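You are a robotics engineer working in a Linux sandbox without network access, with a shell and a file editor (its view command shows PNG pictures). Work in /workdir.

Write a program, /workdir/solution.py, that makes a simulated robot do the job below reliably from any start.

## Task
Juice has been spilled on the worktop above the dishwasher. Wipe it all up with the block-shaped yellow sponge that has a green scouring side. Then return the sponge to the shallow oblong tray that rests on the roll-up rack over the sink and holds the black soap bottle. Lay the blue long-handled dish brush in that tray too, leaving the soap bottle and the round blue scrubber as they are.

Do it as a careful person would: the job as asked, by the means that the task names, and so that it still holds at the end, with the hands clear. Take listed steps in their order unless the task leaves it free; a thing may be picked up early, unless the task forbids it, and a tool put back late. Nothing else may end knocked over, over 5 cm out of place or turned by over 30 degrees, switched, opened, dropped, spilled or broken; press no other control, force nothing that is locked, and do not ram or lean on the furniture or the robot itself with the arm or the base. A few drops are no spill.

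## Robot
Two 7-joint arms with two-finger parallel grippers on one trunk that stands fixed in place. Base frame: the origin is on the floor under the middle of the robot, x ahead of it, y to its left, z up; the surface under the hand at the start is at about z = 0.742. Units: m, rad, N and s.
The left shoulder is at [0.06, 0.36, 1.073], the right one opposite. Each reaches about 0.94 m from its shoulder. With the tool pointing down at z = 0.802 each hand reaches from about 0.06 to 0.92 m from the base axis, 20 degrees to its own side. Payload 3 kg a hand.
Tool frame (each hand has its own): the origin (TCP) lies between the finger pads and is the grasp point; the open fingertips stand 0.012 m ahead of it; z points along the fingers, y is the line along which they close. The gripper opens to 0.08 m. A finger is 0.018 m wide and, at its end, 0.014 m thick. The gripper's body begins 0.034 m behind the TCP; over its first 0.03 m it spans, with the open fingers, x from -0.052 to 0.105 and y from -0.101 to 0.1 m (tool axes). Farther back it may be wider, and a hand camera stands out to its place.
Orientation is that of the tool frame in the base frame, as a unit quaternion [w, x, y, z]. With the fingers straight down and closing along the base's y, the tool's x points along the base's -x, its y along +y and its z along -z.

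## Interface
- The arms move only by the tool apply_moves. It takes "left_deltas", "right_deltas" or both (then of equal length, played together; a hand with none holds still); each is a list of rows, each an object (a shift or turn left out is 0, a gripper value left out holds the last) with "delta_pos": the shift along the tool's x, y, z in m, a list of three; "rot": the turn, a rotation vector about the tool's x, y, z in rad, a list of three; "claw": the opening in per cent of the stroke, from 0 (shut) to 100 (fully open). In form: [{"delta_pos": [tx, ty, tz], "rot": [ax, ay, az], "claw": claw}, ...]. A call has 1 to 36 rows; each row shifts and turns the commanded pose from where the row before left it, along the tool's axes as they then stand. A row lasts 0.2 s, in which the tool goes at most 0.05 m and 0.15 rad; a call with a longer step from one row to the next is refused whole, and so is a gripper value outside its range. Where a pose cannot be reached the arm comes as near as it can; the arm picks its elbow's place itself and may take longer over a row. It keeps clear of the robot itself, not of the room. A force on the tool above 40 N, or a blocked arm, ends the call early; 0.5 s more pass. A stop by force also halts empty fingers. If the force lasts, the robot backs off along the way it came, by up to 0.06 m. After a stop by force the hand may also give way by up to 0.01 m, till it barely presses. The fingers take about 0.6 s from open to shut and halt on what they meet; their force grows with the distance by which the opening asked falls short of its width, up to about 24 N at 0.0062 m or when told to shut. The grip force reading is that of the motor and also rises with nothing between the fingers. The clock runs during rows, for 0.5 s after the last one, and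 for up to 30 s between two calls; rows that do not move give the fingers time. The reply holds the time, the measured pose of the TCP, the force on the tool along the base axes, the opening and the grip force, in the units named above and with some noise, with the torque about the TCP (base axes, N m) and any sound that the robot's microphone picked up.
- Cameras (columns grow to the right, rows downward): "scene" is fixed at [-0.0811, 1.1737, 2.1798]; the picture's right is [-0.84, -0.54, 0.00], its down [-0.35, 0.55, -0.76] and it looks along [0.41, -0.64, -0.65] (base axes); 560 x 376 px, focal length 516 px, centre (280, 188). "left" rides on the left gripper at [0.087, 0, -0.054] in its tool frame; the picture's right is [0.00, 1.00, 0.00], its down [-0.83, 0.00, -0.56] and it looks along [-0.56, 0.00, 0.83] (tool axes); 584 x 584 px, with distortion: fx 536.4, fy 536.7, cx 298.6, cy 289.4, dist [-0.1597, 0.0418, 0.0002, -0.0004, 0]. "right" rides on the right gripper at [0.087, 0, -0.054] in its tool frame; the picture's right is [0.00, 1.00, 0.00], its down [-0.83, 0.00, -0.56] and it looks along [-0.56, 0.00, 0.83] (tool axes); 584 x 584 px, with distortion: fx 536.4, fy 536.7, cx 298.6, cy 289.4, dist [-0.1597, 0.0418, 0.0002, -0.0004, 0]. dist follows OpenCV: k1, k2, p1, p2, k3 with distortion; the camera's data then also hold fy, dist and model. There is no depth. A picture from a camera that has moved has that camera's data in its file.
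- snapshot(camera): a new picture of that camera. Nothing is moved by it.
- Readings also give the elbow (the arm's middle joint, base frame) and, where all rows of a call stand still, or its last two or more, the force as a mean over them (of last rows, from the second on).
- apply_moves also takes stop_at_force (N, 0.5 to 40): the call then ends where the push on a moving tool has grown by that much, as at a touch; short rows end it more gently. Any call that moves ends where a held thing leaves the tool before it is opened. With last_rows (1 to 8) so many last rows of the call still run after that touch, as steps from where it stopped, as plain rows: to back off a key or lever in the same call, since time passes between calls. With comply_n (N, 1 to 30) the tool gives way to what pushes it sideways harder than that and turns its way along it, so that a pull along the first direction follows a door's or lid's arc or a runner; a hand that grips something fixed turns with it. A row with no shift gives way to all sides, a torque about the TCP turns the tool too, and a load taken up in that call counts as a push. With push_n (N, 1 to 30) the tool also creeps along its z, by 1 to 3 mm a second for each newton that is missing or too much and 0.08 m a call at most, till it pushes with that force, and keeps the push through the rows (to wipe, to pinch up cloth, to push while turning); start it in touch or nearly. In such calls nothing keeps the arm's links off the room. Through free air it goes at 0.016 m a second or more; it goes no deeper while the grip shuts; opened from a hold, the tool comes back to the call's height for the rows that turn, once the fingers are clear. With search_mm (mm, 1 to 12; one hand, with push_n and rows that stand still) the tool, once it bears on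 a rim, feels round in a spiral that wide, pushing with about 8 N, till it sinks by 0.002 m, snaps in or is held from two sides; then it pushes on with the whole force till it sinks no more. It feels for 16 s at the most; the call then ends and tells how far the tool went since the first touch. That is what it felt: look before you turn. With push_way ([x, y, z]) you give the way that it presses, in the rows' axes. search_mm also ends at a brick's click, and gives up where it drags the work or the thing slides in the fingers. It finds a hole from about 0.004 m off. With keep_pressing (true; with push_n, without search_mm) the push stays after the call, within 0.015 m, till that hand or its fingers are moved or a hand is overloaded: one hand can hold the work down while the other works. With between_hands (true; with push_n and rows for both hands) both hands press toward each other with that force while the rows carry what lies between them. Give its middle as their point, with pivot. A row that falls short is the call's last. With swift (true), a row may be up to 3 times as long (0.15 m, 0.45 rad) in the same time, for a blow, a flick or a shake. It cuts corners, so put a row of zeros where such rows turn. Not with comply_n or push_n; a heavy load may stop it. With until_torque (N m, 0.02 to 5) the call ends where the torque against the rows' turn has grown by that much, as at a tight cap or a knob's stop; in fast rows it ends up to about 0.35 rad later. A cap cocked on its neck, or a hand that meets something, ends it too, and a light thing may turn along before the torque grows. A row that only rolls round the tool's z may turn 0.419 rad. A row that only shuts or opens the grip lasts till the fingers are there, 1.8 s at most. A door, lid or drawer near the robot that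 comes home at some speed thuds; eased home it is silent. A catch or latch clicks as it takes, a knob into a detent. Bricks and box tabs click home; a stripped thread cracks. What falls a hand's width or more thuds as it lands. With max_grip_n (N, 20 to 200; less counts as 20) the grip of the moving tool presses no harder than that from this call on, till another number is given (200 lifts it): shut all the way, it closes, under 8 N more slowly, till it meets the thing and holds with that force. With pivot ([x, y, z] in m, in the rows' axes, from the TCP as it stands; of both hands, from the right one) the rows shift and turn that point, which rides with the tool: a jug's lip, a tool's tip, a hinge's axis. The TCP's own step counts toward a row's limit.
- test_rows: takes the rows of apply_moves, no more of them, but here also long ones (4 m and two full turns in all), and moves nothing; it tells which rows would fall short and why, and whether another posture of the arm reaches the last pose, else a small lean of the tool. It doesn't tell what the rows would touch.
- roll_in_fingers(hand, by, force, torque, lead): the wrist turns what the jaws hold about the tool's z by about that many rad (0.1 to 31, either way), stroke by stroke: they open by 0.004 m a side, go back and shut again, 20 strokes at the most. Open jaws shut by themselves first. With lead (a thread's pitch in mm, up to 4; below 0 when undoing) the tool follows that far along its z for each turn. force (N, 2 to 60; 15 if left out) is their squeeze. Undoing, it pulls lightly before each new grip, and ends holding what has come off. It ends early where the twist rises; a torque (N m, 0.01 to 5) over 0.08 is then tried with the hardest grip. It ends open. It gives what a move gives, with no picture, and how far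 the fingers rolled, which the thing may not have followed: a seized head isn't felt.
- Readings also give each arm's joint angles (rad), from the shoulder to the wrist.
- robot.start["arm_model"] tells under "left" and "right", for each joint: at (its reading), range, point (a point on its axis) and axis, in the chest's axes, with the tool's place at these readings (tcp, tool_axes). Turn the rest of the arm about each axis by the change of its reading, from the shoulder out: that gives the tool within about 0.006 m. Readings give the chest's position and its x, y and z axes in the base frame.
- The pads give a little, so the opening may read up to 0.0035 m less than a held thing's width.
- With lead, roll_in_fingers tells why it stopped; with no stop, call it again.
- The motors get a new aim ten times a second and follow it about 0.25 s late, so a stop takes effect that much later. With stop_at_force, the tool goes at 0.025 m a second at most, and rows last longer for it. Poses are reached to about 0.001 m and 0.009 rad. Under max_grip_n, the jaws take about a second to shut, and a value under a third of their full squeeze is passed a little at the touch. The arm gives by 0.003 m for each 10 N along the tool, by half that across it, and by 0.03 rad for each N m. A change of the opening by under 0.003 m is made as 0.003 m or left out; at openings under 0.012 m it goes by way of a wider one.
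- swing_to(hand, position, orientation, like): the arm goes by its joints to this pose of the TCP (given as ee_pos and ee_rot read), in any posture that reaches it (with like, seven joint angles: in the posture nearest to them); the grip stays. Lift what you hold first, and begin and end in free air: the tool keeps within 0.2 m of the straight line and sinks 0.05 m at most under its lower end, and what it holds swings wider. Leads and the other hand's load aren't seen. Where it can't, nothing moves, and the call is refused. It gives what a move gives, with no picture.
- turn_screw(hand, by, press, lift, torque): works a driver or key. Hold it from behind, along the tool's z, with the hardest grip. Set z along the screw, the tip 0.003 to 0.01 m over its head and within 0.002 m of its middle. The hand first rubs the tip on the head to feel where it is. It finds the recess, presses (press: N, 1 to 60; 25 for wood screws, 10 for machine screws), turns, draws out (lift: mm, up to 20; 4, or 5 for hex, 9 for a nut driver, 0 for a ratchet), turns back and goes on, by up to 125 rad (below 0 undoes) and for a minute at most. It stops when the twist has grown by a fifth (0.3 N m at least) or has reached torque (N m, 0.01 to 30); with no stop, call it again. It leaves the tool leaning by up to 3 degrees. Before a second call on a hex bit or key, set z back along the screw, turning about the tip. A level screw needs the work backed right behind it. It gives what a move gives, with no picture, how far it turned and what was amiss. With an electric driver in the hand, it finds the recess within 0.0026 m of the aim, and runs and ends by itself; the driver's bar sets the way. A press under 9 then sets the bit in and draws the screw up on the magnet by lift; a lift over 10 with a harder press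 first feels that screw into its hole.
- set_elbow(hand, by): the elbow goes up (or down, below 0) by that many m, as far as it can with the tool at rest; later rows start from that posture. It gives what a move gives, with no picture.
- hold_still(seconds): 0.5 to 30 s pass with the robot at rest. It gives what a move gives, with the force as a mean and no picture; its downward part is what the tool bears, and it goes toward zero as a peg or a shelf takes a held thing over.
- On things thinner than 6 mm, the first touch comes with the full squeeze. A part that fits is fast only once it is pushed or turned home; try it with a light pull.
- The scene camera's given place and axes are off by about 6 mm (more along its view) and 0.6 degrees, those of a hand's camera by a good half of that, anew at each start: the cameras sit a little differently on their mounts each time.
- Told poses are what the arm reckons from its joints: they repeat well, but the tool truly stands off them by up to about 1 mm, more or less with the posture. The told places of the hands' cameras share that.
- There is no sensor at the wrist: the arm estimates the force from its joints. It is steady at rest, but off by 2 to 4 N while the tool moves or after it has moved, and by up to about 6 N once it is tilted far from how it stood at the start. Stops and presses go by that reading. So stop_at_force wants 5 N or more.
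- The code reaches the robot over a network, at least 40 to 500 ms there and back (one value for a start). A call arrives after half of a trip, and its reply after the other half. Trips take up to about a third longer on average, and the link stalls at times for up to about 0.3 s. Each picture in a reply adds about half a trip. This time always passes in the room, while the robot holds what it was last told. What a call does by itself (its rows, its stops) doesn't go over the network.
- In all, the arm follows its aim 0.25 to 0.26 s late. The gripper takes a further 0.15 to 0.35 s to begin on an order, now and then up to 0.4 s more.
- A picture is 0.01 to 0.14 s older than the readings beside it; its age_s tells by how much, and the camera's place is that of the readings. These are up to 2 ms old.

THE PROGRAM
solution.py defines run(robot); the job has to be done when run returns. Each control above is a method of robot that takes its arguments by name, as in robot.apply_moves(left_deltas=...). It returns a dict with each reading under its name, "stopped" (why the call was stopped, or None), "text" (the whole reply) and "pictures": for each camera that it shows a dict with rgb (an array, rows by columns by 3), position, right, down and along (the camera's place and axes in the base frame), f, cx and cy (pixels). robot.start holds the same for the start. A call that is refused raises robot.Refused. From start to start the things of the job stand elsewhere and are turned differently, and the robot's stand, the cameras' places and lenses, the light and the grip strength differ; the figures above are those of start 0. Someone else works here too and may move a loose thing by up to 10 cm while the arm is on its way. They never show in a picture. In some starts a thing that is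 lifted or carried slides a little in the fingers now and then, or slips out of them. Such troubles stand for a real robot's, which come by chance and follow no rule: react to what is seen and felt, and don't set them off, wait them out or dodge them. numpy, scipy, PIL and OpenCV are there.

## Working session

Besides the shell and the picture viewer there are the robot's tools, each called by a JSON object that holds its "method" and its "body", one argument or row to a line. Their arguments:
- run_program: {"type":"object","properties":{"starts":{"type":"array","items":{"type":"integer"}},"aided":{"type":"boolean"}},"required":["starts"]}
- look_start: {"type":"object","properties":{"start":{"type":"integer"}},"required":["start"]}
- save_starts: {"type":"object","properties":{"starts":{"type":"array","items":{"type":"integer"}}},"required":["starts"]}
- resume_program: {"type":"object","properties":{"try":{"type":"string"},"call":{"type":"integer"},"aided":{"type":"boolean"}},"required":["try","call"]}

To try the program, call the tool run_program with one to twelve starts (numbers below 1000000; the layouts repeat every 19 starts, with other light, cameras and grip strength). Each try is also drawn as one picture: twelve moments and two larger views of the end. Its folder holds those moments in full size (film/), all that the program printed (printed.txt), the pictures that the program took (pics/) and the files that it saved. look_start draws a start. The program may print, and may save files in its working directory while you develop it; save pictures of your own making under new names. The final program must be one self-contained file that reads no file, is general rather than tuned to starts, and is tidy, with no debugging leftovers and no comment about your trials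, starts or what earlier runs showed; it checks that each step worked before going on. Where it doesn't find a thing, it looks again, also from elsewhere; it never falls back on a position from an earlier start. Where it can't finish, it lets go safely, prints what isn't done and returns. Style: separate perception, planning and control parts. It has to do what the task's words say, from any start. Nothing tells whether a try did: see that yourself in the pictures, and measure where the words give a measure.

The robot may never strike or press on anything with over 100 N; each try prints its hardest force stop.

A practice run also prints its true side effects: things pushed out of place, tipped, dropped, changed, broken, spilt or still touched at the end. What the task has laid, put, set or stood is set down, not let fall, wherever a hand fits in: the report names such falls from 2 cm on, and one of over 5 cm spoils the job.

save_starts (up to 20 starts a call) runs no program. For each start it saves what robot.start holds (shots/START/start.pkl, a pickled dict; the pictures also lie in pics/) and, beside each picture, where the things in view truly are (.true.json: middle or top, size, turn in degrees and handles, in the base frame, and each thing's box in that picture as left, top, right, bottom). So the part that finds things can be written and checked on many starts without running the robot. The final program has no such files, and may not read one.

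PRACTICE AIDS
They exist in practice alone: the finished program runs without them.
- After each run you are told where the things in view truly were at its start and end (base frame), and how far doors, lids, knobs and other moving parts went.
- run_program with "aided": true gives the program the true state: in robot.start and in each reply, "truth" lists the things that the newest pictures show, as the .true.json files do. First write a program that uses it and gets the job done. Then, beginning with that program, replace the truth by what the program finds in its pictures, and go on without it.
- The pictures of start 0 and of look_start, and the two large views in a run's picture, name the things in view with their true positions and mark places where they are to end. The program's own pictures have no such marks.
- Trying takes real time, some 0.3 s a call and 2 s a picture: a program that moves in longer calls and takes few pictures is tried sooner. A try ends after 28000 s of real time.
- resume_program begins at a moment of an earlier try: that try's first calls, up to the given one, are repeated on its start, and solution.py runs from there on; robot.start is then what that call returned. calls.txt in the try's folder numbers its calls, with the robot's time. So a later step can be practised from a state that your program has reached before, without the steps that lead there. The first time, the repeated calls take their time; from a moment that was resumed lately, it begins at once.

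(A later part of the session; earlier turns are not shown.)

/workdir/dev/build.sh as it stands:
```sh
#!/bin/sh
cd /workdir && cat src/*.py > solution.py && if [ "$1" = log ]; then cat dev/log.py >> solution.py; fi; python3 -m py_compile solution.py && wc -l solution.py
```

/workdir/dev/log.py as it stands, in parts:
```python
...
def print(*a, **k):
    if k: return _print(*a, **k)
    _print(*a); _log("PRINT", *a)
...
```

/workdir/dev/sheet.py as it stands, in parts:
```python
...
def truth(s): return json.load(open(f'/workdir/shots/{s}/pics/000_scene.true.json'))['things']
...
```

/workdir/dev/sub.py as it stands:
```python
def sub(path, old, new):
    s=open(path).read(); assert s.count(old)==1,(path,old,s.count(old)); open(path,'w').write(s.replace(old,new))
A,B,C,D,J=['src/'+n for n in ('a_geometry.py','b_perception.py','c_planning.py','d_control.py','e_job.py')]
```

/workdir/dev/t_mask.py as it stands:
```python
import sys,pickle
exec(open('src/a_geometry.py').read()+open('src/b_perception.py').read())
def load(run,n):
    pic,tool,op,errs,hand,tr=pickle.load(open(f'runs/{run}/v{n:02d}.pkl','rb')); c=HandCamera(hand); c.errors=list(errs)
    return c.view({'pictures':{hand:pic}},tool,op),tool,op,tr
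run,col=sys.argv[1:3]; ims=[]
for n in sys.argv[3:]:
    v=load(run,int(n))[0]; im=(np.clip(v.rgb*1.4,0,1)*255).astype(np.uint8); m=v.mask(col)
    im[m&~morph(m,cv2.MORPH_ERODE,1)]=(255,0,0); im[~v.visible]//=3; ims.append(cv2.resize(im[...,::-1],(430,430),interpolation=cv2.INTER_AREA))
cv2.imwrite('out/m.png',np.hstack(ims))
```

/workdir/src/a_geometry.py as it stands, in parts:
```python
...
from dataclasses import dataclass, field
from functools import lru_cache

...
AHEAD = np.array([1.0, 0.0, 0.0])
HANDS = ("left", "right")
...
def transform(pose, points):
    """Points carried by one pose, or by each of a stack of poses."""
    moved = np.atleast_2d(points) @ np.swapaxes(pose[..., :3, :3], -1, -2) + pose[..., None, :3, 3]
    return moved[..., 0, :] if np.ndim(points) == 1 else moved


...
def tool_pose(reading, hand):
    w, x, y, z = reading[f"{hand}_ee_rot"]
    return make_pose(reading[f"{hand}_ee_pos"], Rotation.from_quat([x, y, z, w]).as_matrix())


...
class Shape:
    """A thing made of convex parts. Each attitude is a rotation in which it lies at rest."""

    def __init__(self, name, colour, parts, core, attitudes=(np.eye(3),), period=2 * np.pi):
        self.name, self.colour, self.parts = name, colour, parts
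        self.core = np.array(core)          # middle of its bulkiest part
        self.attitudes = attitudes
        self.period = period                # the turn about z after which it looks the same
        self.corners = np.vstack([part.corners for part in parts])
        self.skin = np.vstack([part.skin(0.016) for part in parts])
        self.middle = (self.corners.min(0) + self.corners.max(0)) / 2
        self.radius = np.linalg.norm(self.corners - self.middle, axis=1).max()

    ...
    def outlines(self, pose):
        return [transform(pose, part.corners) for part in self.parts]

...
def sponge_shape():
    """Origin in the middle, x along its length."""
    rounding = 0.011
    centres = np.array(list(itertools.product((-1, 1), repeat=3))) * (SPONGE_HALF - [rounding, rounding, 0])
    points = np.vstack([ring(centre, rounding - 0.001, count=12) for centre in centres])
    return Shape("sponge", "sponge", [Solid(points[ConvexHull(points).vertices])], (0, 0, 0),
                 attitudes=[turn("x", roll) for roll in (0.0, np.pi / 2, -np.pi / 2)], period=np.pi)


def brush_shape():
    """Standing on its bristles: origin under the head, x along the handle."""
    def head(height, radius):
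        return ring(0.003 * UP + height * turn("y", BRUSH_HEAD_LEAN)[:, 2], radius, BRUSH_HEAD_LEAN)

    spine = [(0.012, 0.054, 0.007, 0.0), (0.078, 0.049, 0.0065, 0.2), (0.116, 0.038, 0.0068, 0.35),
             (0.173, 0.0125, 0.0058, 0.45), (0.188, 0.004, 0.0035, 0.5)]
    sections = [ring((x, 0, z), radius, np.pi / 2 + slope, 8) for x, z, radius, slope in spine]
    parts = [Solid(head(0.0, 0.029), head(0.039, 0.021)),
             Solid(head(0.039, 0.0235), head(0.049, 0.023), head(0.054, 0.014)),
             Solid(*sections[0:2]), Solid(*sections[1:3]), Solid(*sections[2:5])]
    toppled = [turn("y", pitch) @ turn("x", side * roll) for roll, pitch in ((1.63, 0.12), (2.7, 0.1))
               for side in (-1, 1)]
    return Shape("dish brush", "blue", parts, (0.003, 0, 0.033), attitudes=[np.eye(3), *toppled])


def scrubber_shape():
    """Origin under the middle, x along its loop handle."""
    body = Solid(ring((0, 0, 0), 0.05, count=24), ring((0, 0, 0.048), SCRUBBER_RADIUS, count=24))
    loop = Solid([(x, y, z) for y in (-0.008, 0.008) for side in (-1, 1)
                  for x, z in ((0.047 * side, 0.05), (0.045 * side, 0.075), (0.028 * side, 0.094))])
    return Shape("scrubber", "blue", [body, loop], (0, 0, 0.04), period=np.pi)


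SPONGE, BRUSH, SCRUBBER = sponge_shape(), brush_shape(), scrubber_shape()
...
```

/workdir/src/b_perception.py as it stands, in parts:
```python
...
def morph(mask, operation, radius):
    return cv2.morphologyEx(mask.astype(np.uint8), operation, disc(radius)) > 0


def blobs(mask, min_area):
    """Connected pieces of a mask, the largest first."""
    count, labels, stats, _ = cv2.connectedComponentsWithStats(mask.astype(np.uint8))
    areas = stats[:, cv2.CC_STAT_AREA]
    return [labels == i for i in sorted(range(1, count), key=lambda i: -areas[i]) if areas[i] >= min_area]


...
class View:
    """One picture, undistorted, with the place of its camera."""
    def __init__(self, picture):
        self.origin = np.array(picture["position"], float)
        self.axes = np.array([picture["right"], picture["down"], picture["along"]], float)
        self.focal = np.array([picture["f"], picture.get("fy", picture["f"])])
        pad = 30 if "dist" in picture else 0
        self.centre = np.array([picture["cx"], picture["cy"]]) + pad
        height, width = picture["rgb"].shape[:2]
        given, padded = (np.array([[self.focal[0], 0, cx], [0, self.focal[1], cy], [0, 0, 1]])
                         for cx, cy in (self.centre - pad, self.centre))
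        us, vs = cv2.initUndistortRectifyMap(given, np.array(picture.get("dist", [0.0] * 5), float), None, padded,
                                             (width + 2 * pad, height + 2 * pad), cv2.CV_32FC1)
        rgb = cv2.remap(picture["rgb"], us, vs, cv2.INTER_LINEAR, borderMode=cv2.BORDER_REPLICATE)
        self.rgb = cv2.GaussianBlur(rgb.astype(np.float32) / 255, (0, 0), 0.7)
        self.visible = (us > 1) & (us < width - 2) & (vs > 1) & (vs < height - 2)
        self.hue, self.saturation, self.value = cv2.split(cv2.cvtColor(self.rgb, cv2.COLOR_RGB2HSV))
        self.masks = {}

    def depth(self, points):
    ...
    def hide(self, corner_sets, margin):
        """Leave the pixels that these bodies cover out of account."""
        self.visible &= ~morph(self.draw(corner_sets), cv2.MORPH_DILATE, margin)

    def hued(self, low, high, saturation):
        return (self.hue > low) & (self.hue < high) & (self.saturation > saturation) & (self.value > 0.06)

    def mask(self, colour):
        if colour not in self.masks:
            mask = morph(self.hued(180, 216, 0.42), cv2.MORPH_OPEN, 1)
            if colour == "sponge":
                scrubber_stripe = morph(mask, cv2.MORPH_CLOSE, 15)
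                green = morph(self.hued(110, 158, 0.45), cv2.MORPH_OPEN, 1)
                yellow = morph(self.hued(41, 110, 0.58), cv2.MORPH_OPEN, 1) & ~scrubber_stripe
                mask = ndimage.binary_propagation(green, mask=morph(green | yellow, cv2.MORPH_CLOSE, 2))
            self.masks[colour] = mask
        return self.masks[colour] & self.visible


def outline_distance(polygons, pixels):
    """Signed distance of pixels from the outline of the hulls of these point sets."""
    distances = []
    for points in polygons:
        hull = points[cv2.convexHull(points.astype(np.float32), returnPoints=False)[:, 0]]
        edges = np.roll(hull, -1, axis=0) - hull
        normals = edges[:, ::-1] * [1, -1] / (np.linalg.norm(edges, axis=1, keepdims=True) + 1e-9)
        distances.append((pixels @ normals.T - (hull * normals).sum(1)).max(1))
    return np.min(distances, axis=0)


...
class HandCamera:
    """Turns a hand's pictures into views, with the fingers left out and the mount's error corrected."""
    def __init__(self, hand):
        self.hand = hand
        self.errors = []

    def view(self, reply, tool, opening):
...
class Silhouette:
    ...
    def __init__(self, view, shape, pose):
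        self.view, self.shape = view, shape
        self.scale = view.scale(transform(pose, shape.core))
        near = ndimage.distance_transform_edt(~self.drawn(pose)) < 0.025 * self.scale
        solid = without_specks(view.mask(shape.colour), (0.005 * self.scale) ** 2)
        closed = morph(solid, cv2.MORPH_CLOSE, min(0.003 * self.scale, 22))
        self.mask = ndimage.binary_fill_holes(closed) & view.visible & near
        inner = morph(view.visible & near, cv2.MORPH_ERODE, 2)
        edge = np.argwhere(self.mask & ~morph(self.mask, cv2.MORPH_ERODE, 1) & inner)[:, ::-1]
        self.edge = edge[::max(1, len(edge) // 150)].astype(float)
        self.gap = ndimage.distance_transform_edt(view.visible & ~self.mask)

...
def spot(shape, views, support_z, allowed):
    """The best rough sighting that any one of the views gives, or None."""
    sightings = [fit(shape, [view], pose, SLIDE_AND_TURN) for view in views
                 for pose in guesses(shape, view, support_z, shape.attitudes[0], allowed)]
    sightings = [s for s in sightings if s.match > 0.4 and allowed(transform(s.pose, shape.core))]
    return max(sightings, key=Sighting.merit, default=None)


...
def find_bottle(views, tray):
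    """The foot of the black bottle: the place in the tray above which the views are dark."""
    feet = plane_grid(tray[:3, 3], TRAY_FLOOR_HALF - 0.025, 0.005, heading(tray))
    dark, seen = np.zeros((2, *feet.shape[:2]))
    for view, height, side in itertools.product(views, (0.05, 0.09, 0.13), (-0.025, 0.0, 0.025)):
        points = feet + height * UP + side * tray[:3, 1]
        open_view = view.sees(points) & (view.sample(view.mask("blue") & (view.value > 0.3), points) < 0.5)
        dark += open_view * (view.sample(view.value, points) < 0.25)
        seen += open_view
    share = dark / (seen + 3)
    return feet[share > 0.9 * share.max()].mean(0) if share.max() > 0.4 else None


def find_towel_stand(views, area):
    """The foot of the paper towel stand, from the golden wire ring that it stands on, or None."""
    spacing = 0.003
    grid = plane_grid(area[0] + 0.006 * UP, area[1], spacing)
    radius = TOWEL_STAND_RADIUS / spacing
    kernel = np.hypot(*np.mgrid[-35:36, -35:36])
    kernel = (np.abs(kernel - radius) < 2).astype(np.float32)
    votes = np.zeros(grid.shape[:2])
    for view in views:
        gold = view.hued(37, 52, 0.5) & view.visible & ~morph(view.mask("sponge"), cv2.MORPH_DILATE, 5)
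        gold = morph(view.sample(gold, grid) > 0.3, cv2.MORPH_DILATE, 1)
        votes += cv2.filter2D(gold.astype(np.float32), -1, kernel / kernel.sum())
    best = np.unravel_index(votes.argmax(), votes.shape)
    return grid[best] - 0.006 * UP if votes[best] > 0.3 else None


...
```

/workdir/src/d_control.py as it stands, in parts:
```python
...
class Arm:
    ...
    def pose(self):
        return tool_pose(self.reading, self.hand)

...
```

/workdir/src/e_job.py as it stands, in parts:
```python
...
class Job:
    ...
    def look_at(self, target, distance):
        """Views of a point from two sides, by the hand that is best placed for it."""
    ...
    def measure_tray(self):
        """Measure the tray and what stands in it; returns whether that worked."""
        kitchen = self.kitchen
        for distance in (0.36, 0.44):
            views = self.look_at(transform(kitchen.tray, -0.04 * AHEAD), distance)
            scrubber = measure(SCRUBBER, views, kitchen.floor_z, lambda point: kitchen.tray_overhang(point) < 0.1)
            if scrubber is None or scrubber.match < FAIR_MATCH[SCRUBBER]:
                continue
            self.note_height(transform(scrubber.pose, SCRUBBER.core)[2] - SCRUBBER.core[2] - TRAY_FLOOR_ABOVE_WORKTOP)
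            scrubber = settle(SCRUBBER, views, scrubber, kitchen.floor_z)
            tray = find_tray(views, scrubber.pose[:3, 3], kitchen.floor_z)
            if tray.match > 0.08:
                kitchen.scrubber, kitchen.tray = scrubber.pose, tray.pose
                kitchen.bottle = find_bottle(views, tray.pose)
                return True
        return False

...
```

{"method": "save_starts", "body": {
  "starts": [1000,1001,1002,1003,1004,1005,1006,1007,1008,1009,1010,1011,1012,1013,1014,1015,1016,1017,1018,1019]
}}

```text
shots/1000: start.pkl, pics/000_scene.true.json, pics/000_right.true.json, pics/000_left.true.json
shots/1001: start.pkl, pics/000_scene.true.json, pics/000_right.true.json, pics/000_left.true.json
shots/1002: start.pkl, pics/000_scene.true.json, pics/000_right.true.json, pics/000_left.true.json
shots/1003: start.pkl, pics/000_scene.true.json, pics/000_right.true.json, pics/000_left.true.json
shots/1004: start.pkl, pics/000_scene.true.json, pics/000_right.true.json, pics/000_left.true.json
shots/1005: start.pkl, pics/000_scene.true.json, pics/000_right.true.json, pics/000_left.true.json
shots/1006: start.pkl, pics/000_scene.true.json, pics/000_right.true.json, pics/000_left.true.json
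shots/1007: start.pkl, pics/000_scene.true.json, pics/000_right.true.json, pics/000_left.true.json
shots/1008: start.pkl, pics/000_scene.true.json, pics/000_right.true.json, pics/000_left.true.json
shots/1009: start.pkl, pics/000_scene.true.json, pics/000_right.true.json, pics/000_left.true.json
shots/1010: start.pkl, pics/000_scene.true.json, pics/000_right.true.json, pics/000_left.true.json
shots/1011: start.pkl, pics/000_scene.true.json, pics/000_right.true.json, pics/000_left.true.json
shots/1012: start.pkl, pics/000_scene.true.json, pics/000_right.true.json, pics/000_left.true.json
shots/1013: start.pkl, pics/000_scene.true.json, pics/000_right.true.json, pics/000_left.true.json
shots/1014: start.pkl, pics/000_scene.true.json, pics/000_right.true.json, pics/000_left.true.json
shots/1015: start.pkl, pics/000_scene.true.json, pics/000_right.true.json, pics/000_left.true.json
shots/1016: start.pkl, pics/000_scene.true.json, pics/000_right.true.json, pics/000_left.true.json
shots/1017: start.pkl, pics/000_scene.true.json, pics/000_right.true.json, pics/000_left.true.json
shots/1018: start.pkl, pics/000_scene.true.json, pics/000_right.true.json, pics/000_left.true.json
shots/1019: start.pkl, pics/000_scene.true.json, pics/000_right.true.json, pics/000_left.true.json
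```

```bash
cd /workdir; python3 dev/t_mask.py 013_start148 blue 3 51 52
```

```text
(no output)
```

View /workdir/out/m.png

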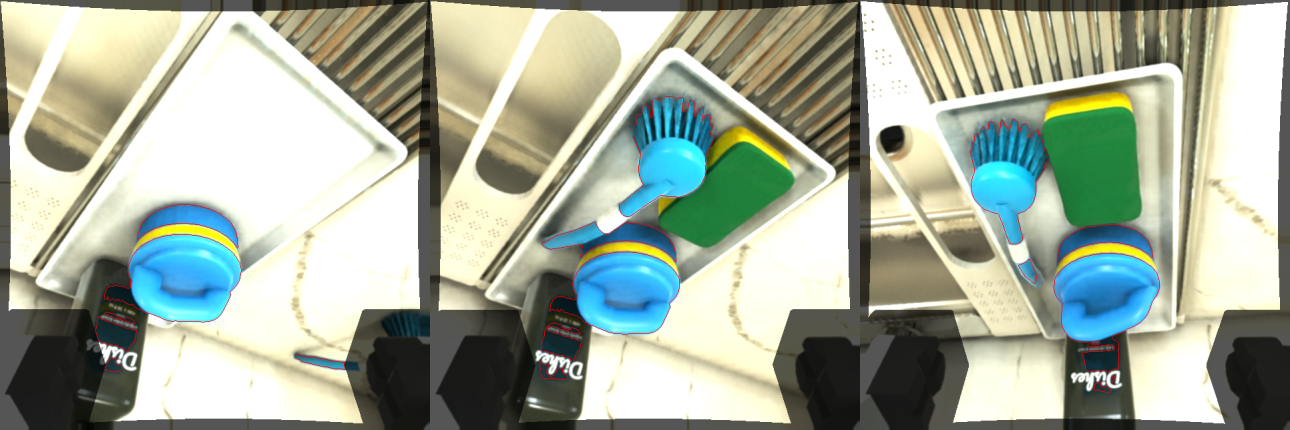

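```bash
cd /workdir; cat > dev/t_val.py <<'E'
import sys,pickle
exec(open('src/a_geometry.py').read()+open('src/b_perception.py').read())
np.set_printoptions(precision=2,suppress=True)
def load(run,n):
    pic,tool,op,errs,hand,tr=pickle.load(open(f'runs/{run}/v{n:02d}.pkl','rb')); c=HandCamera(hand); c.errors=list(errs)
    return c.view({'pictures':{hand:pic}},tool,op)
for run,n in (('013_start148',52),('013_start144',68),('012_start120',52),('012_start114',44),('012_start120',46),('013_start145',8)):
    v=load(run,n); ref=np.percentile(v.value,75); print(run,n,'ref %.2f'%ref)
    for b in blobs(v.mask('blue'),150)[:7]:
        print('   ',np.argwhere(b).mean(0).round(),b.sum(),np.percentile(v.value[b],[2,10,50,90])/ref)
E
python3 dev/t_val.py
```

```text
013_start148 52 ref 0.76
    [452. 366.] 18279 [0.15 0.22 0.89 1.05]
    [258. 220.] 13840 [0.34 0.43 0.81 1.07]
    [357. 365.] 3698 [0.28 0.33 0.49 0.67]
    [405. 252.] 564 [0.49 0.54 0.69 0.78]
    [581. 362.] 244 [0.18 0.2  0.22 0.24]
013_start144 68 ref 0.73
    [434. 283.] 15988 [0.09 0.62 0.93 1.07]
    [223. 353.] 14591 [0.15 0.3  0.79 0.97]
    [352. 268.] 5017 [0.26 0.3  0.52 0.71]
    [511. 192.] 1754 [0.13 0.14 0.16 0.22]
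    [551. 183.] 517 [0.18 0.19 0.22 0.24]
    [487. 199.] 256 [0.11 0.12 0.13 0.15]
012_start120 52 ref 0.46
    [437. 360.] 15445 [0.47 0.57 0.83 0.99]
    [251. 210.] 13563 [0.3  0.37 0.73 0.99]
    [354. 360.] 3519 [0.24 0.29 0.42 0.56]
    [536. 352.] 1007 [0.13 0.14 0.18 0.24]
    [396. 243.] 575 [0.47 0.52 0.61 0.69]
    [573. 357.] 278 [0.16 0.16 0.18 0.19]
012_start114 44 ref 0.74
    [433. 358.] 18223 [0.1  0.7  0.94 1.1 ]
    [213. 230.] 12478 [0.25 0.41 0.83 0.98]
    [349. 357.] 2735 [0.26 0.31 0.44 0.57]
    [555. 349.] 1841 [0.13 0.14 0.16 0.18]
    [389. 247.] 1317 [0.44 0.51 0.69 0.76]
    [607. 351.] 1263 [0.17 0.19 0.22 0.24]
012_start120 46 ref 0.53
    [442. 326.] 74439 [0.22 0.33 0.62 0.96]
    [211. 501.] 165 [0.3  0.32 0.37 0.39]
    [178. 357.] 161 [0.24 0.26 0.34 0.4 ]
013_start145 8 ref 0.72
    [214. 294.] 16865 [0.16 0.29 0.75 0.95]
    [387.  95.] 14302 [0.55 0.64 0.87 1.14]
    [306. 111.] 7304 [0.2  0.29 0.51 0.79]
    [ 57. 192.] 4378 [0.64 0.69 0.89 0.98]
    [471. 229.] 528 [0.15 0.16 0.18 0.25]
    [405. 236.] 207 [0.1  0.11 0.11 0.12]
```

```bash
cd /workdir; python3 - <<'E'
exec(open('dev/sub.py').read())
s=open(B).read()
a=s.index('    def mask(self, colour):'); b=s.index('def outline_distance(')
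s=s[:a]+'''    @cached_property
    def colours(self):
        """The pixels that have the colours of each shape."""
        lit = self.value > 0.22 * np.percentile(self.value, 75)
        blue = morph(self.hued(180, 216, 0.42) & lit, cv2.MORPH_OPEN, 1)
        green = morph(self.hued(110, 158, 0.45), cv2.MORPH_OPEN, 1)
        yellow = morph(self.hued(41, 110, 0.58), cv2.MORPH_OPEN, 1)
        stripe = yellow & morph(blue, cv2.MORPH_CLOSE, 15)
        sponge = ndimage.binary_propagation(green, mask=morph(green | yellow & ~stripe, cv2.MORPH_CLOSE, 2))
        return {BRUSH: blue, SCRUBBER: blue | stripe, SPONGE: sponge}

    def mask(self, shape):
        return self.colours[shape] & self.visible


'''+s[b:]
s=s.replace("        self.masks = {}\n","").replace("view.mask(shape.colour)","view.mask(shape)").replace('view.mask("blue")','view.mask(SCRUBBER)').replace('view.mask("sponge")','view.mask(SPONGE)')
open(B,'w').write(s)
sub(A,"from functools import lru_cache","from functools import cached_property, lru_cache")
sub(A,'''    def __init__(self, name, colour, parts, core, attitudes=(np.eye(3),), period=2 * np.pi):
        self.name, self.colour, self.parts = name, colour, parts''','''    def __init__(self, name, parts, core, attitudes=(np.eye(3),), period=2 * np.pi):
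        self.name, self.parts = name, parts''')
sub(A,'Shape("sponge", "sponge", ','Shape("sponge", ')
sub(A,'Shape("dish brush", "blue", ','Shape("dish brush", ')
sub(A,'Shape("scrubber", "blue", ','Shape("scrubber", ')
sub(J,'''            views = self.look_at(transform(kitchen.tray, -0.04 * AHEAD), distance)
''','''            views = self.look_at(transform(kitchen.tray, -0.04 * AHEAD), distance)
            for view in views if BRUSH in kitchen.things else []:
                view.hide(BRUSH.outlines(kitchen.things[BRUSH]), 4)
''')
sub('dev/t_mask.py',"m=v.mask(col)","m=v.mask(globals()[col])")
E
cat > dev/t_start.py <<'E'
import sys; sys.path.insert(0,'dev')
from sheet import load,truth
exec(open('src/a_geometry.py').read()+open('src/b_perception.py').read())
np.set_printoptions(precision=0,suppress=True)
for s in map(int,sys.argv[1:]):
    d=load(s); t={x['name']:x for x in truth(s)}; off=np.array(t['sponge']['centre'])-[0.58,0.35,0.929]
    vs=[View(d['pictures']['scene'])]+[HandCamera(h).view(d,tool_pose(d,h),0.08) for h in HANDS]
    r=spot(SCRUBBER,vs,0.932,lambda p:0.4<p[0]<1.2 and abs(p[1])<0.6)
    print(s,'none' if r is None else '%.2f %s'%(r.match,(r.pose[:2,3]-off[:2]-[0.778,-0.138])*1e3),end='; ')
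E
(python3 dev/t_start.py $(seq 0 18) $(seq 1000 1019) > out/a.txt; python3 dev/t_meas.py brush runs/012* runs/013_start14[045] >> out/a.txt &  python3 dev/t_meas.py scrubber runs/012* runs/013* > out/b.txt; wait); grep measure out/b.txt | cut -c1-100; cat out/a.txt | cut -c1-2000 | grep -v spot; python3 dev/t_hold.py
```

```text
012_start114 measure [3, 4] was 0.92 now 0.96 tilt 3 [ 0.9 -0.2 15.5] 1.1s
012_start114 measure [43, 44] was 0.85 now 0.90 tilt 5 [ 1.1 -0.6 17. ] 1.1s
012_start120 measure [3, 4] was 0.86 now 0.95 tilt 6  1.1s
012_start120 measure [51, 52] was 0.80 now 0.90 tilt 4  1.0s
013_start135 measure [3, 4] was 0.91 now 0.96 tilt 3 [ 1.  -0.8 15.7] 1.1s
013_start135 measure [43, 44] was 0.86 now 0.90 tilt 5 [ 0.8 -0.6 16.9] 1.1s
013_start140 measure [3, 4] was 0.92 now 0.96 tilt 3 [ 1.3 -1.4 14.3] 0.9s
013_start140 measure [51, 52] was 0.88 now 0.91 tilt 4 [ 0.7 -1.3 15.4] 1.1s
013_start143 measure [3, 4] was 0.91 now 0.96 tilt 4 [ 1.   1.1 17. ] 1.0s
013_start143 measure [44, 45] was 0.84 now 0.88 tilt 6 [-0.3  0.3 19.1] 1.1s
013_start144 measure [3, 4] was 0.81 now 0.95 tilt 5  1.1s
013_start144 measure [67, 68] was 0.76 now 0.89 tilt 4  1.1s
013_start145 measure [3, 4] was 0.91 now 0.96 tilt 4 [ 1.3 -0.  17.4] 1.1s
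013_start148 measure [3, 4] was 0.80 now 0.95 tilt 6  0.9s
013_start148 measure [51, 52] was 0.75 now 0.89 tilt 4  1.2s
012_start114 measure [7, 8] was 0.87 now 0.88 tilt 3 [-2.4 -0.4 -1.4] 1.2s
012_start114 measure [41, 42] was 0.87 now 0.87 tilt 1 [-1.3  0.5 -1. ] 1.3s
012_start120 measure [7, 8] was 0.87 now 0.87 tilt 6 [-1.5  0.8 -3.1] 1.1s
012_start120 measure [40, 41] was 0.86 now 0.87 tilt 2 [-2.   1.7 -3. ] 1.2s
012_start120 measure [49, 50] was 0.90 now 0.90 tilt 2 [-2.2  0.9 -0.4] 1.4s
013_start140 measure [7, 8] was 0.85 now 0.85 tilt 3 [ 0.2  0.  -0.3] 1.1s
013_start140 measure [40, 41] was 0.88 now 0.88 tilt 3 [-2.4  0.9  0.7] 1.2s
013_start140 measure [49, 50] was 0.88 now 0.88 tilt 0 [-2.3 -1.  -0.6] 1.3s
013_start144 measure [7, 8] was 0.89 now 0.89 tilt 3 [-0.4 -2.   1.1] 1.2s
013_start144 measure [38, 39] was 0.85 now 0.85 tilt 2 [ 0.2 -0.4 -0.3] 0.9s
013_start144 measure [46, 47] was 0.87 now 0.87 tilt 2 [-1.4 -0.1  0.6] 1.1s
013_start144 measure [51, 52] was 0.88 now 0.88 tilt 2 [-2.  -1.6 -0.7] 1.1s
013_start144 measure [56, 57] was 0.88 now 0.88 tilt 0 [-1.8 -0.1 -1.4] 1.1s
013_start144 measure [65, 66] was 0.89 now 0.89 tilt 3 [-0.  -0.3 -2.6] 1.3s
013_start145 measure [7, 8] was 0.81 now 0.81 tilt 2 [ 0.8  1.8 -0.1] 6.1s
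013_start145 measure [9, 10] was 0.67 now 0.83 tilt 2 [ 1.5 -0.4 -1.8] 5.7s
013_start145 measure [11, 12] was 0.82 now 0.83 tilt 3 [ 0.6  0.1 -0.5] 6.6s
013_start145 measure [13, 14] was 0.67 now 0.84 tilt 4 [ 0.9 -1.3 -0.2] 6.9s
013_start145 measure [15, 16] was 0.84 now 0.84 tilt 4 [ 0.5 -0.1  0.1] 7.4s
013_start145 measure [17, 18] was 0.67 now 0.84 tilt 4 [ 1.1 -0.6 -2.1] 6.9s
013_start145 measure [19, 20] was 0.82 now 0.82 tilt 1 [ 1.3  1.2 -0.6] 6.9s
013_start145 measure [21, 22] was 0.66 now 0.84 tilt 4 [ 0.9 -1.2 -0.3] 6.5s
012_start120 44 match 0.91 [-0.   0.   5.7]
   45 changed 0.000 0.91 [ 0.   0.  -0.3]
   46 changed 0.029 0.87 [-0.  -0.   0.7]
   47 changed 0.020 0.87 [-0.   0.   0.3]
   48 changed 0.025 0.86 [0.  0.  0.3]
012_start120 36 match 0.89 [0.  0.  4.2]
   37 changed 0.000 0.89 [ 0.   0.  -0.2]
   38 changed 0.000 0.90 [-0.   0.  -0.6]
   39 changed 0.000 0.88 [ 0.  -0.   0.4]
012_start114 35 match 0.87 [0.  0.  8.8]
   36 changed 0.005 0.89 [ 0. -0. -1.]
   37 changed 0.002 0.89 [ 0.  -0.  -0.9]
   38 changed 0.002 0.85 [0.  0.  0.2]
   39 changed 0.002 0.86 [ 0.  -0.  -0.6]
   40 changed 0.000 0.85 [0.  0.  0.5]
```

```bash
cd /workdir; head -1 out/a.txt | cut -c1-1200; dev/build.sh log; python3 -c "
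print([(l,l+19*9) for l in (12,14,17,16,9,3,8,1)])"
```

```text
0 0.96 [-2.  0.]; 1 0.93 [-2.  0.]; 2 0.94 [-0. -2.]; 3 0.93 [-1. -1.]; 4 0.93 [-1. -1.]; 5 0.96 [3. 1.]; 6 0.97 [4. 1.]; 7 0.94 [ 1. -0.]; 8 0.94 [-0. -0.]; 9 0.94 [-3. -0.]; 10 0.99 [0. 0.]; 11 0.88 [10. -4.]; 12 0.95 [3. 0.]; 13 0.98 [-1. -1.]; 14 0.93 [-1. -3.]; 15 0.97 [-3.  0.]; 16 0.94 [1. 1.]; 17 0.96 [ 4. -2.]; 18 0.94 [-1.  0.]; 1000 0.95 [ 2. -2.]; 1001 0.98 [-1. -2.]; 1002 0.94 [-1.  0.]; 1003 0.94 [-5. -2.]; 1004 0.94 [-2. -2.]; 1005 0.95 [-0. -0.]; 1006 0.95 [-1.  2.]; 1007 0.93 [-1. -4.]; 1008 0.94 [2. 0.]; 1009 0.95 [-2.  0.]; 1010 0.93 [2. 1.]; 1011 0.93 [-0. -1.]; 1012 0.96 [-2. -1.]; 1013 0.93 [ 1. -1.]; 1014 0.94 [6. 1.]; 1015 0.93 [ 0. -1.]; 1016 0.94 [-1. -1.]; 1017 0.98 [ 1. -2.]; 1018 0.91 [-3. -7.]; 1019 0.96 [3. 1.]; 012_start114 spot [5, 6] was 0.86 now 0.86 tilt 0 [-3.2  0.7 -1.3] 0.8s
1670 solution.py
[(12, 183), (14, 185), (17, 188), (16, 187), (9, 180), (3, 174), (8, 179), (1, 172)]
```

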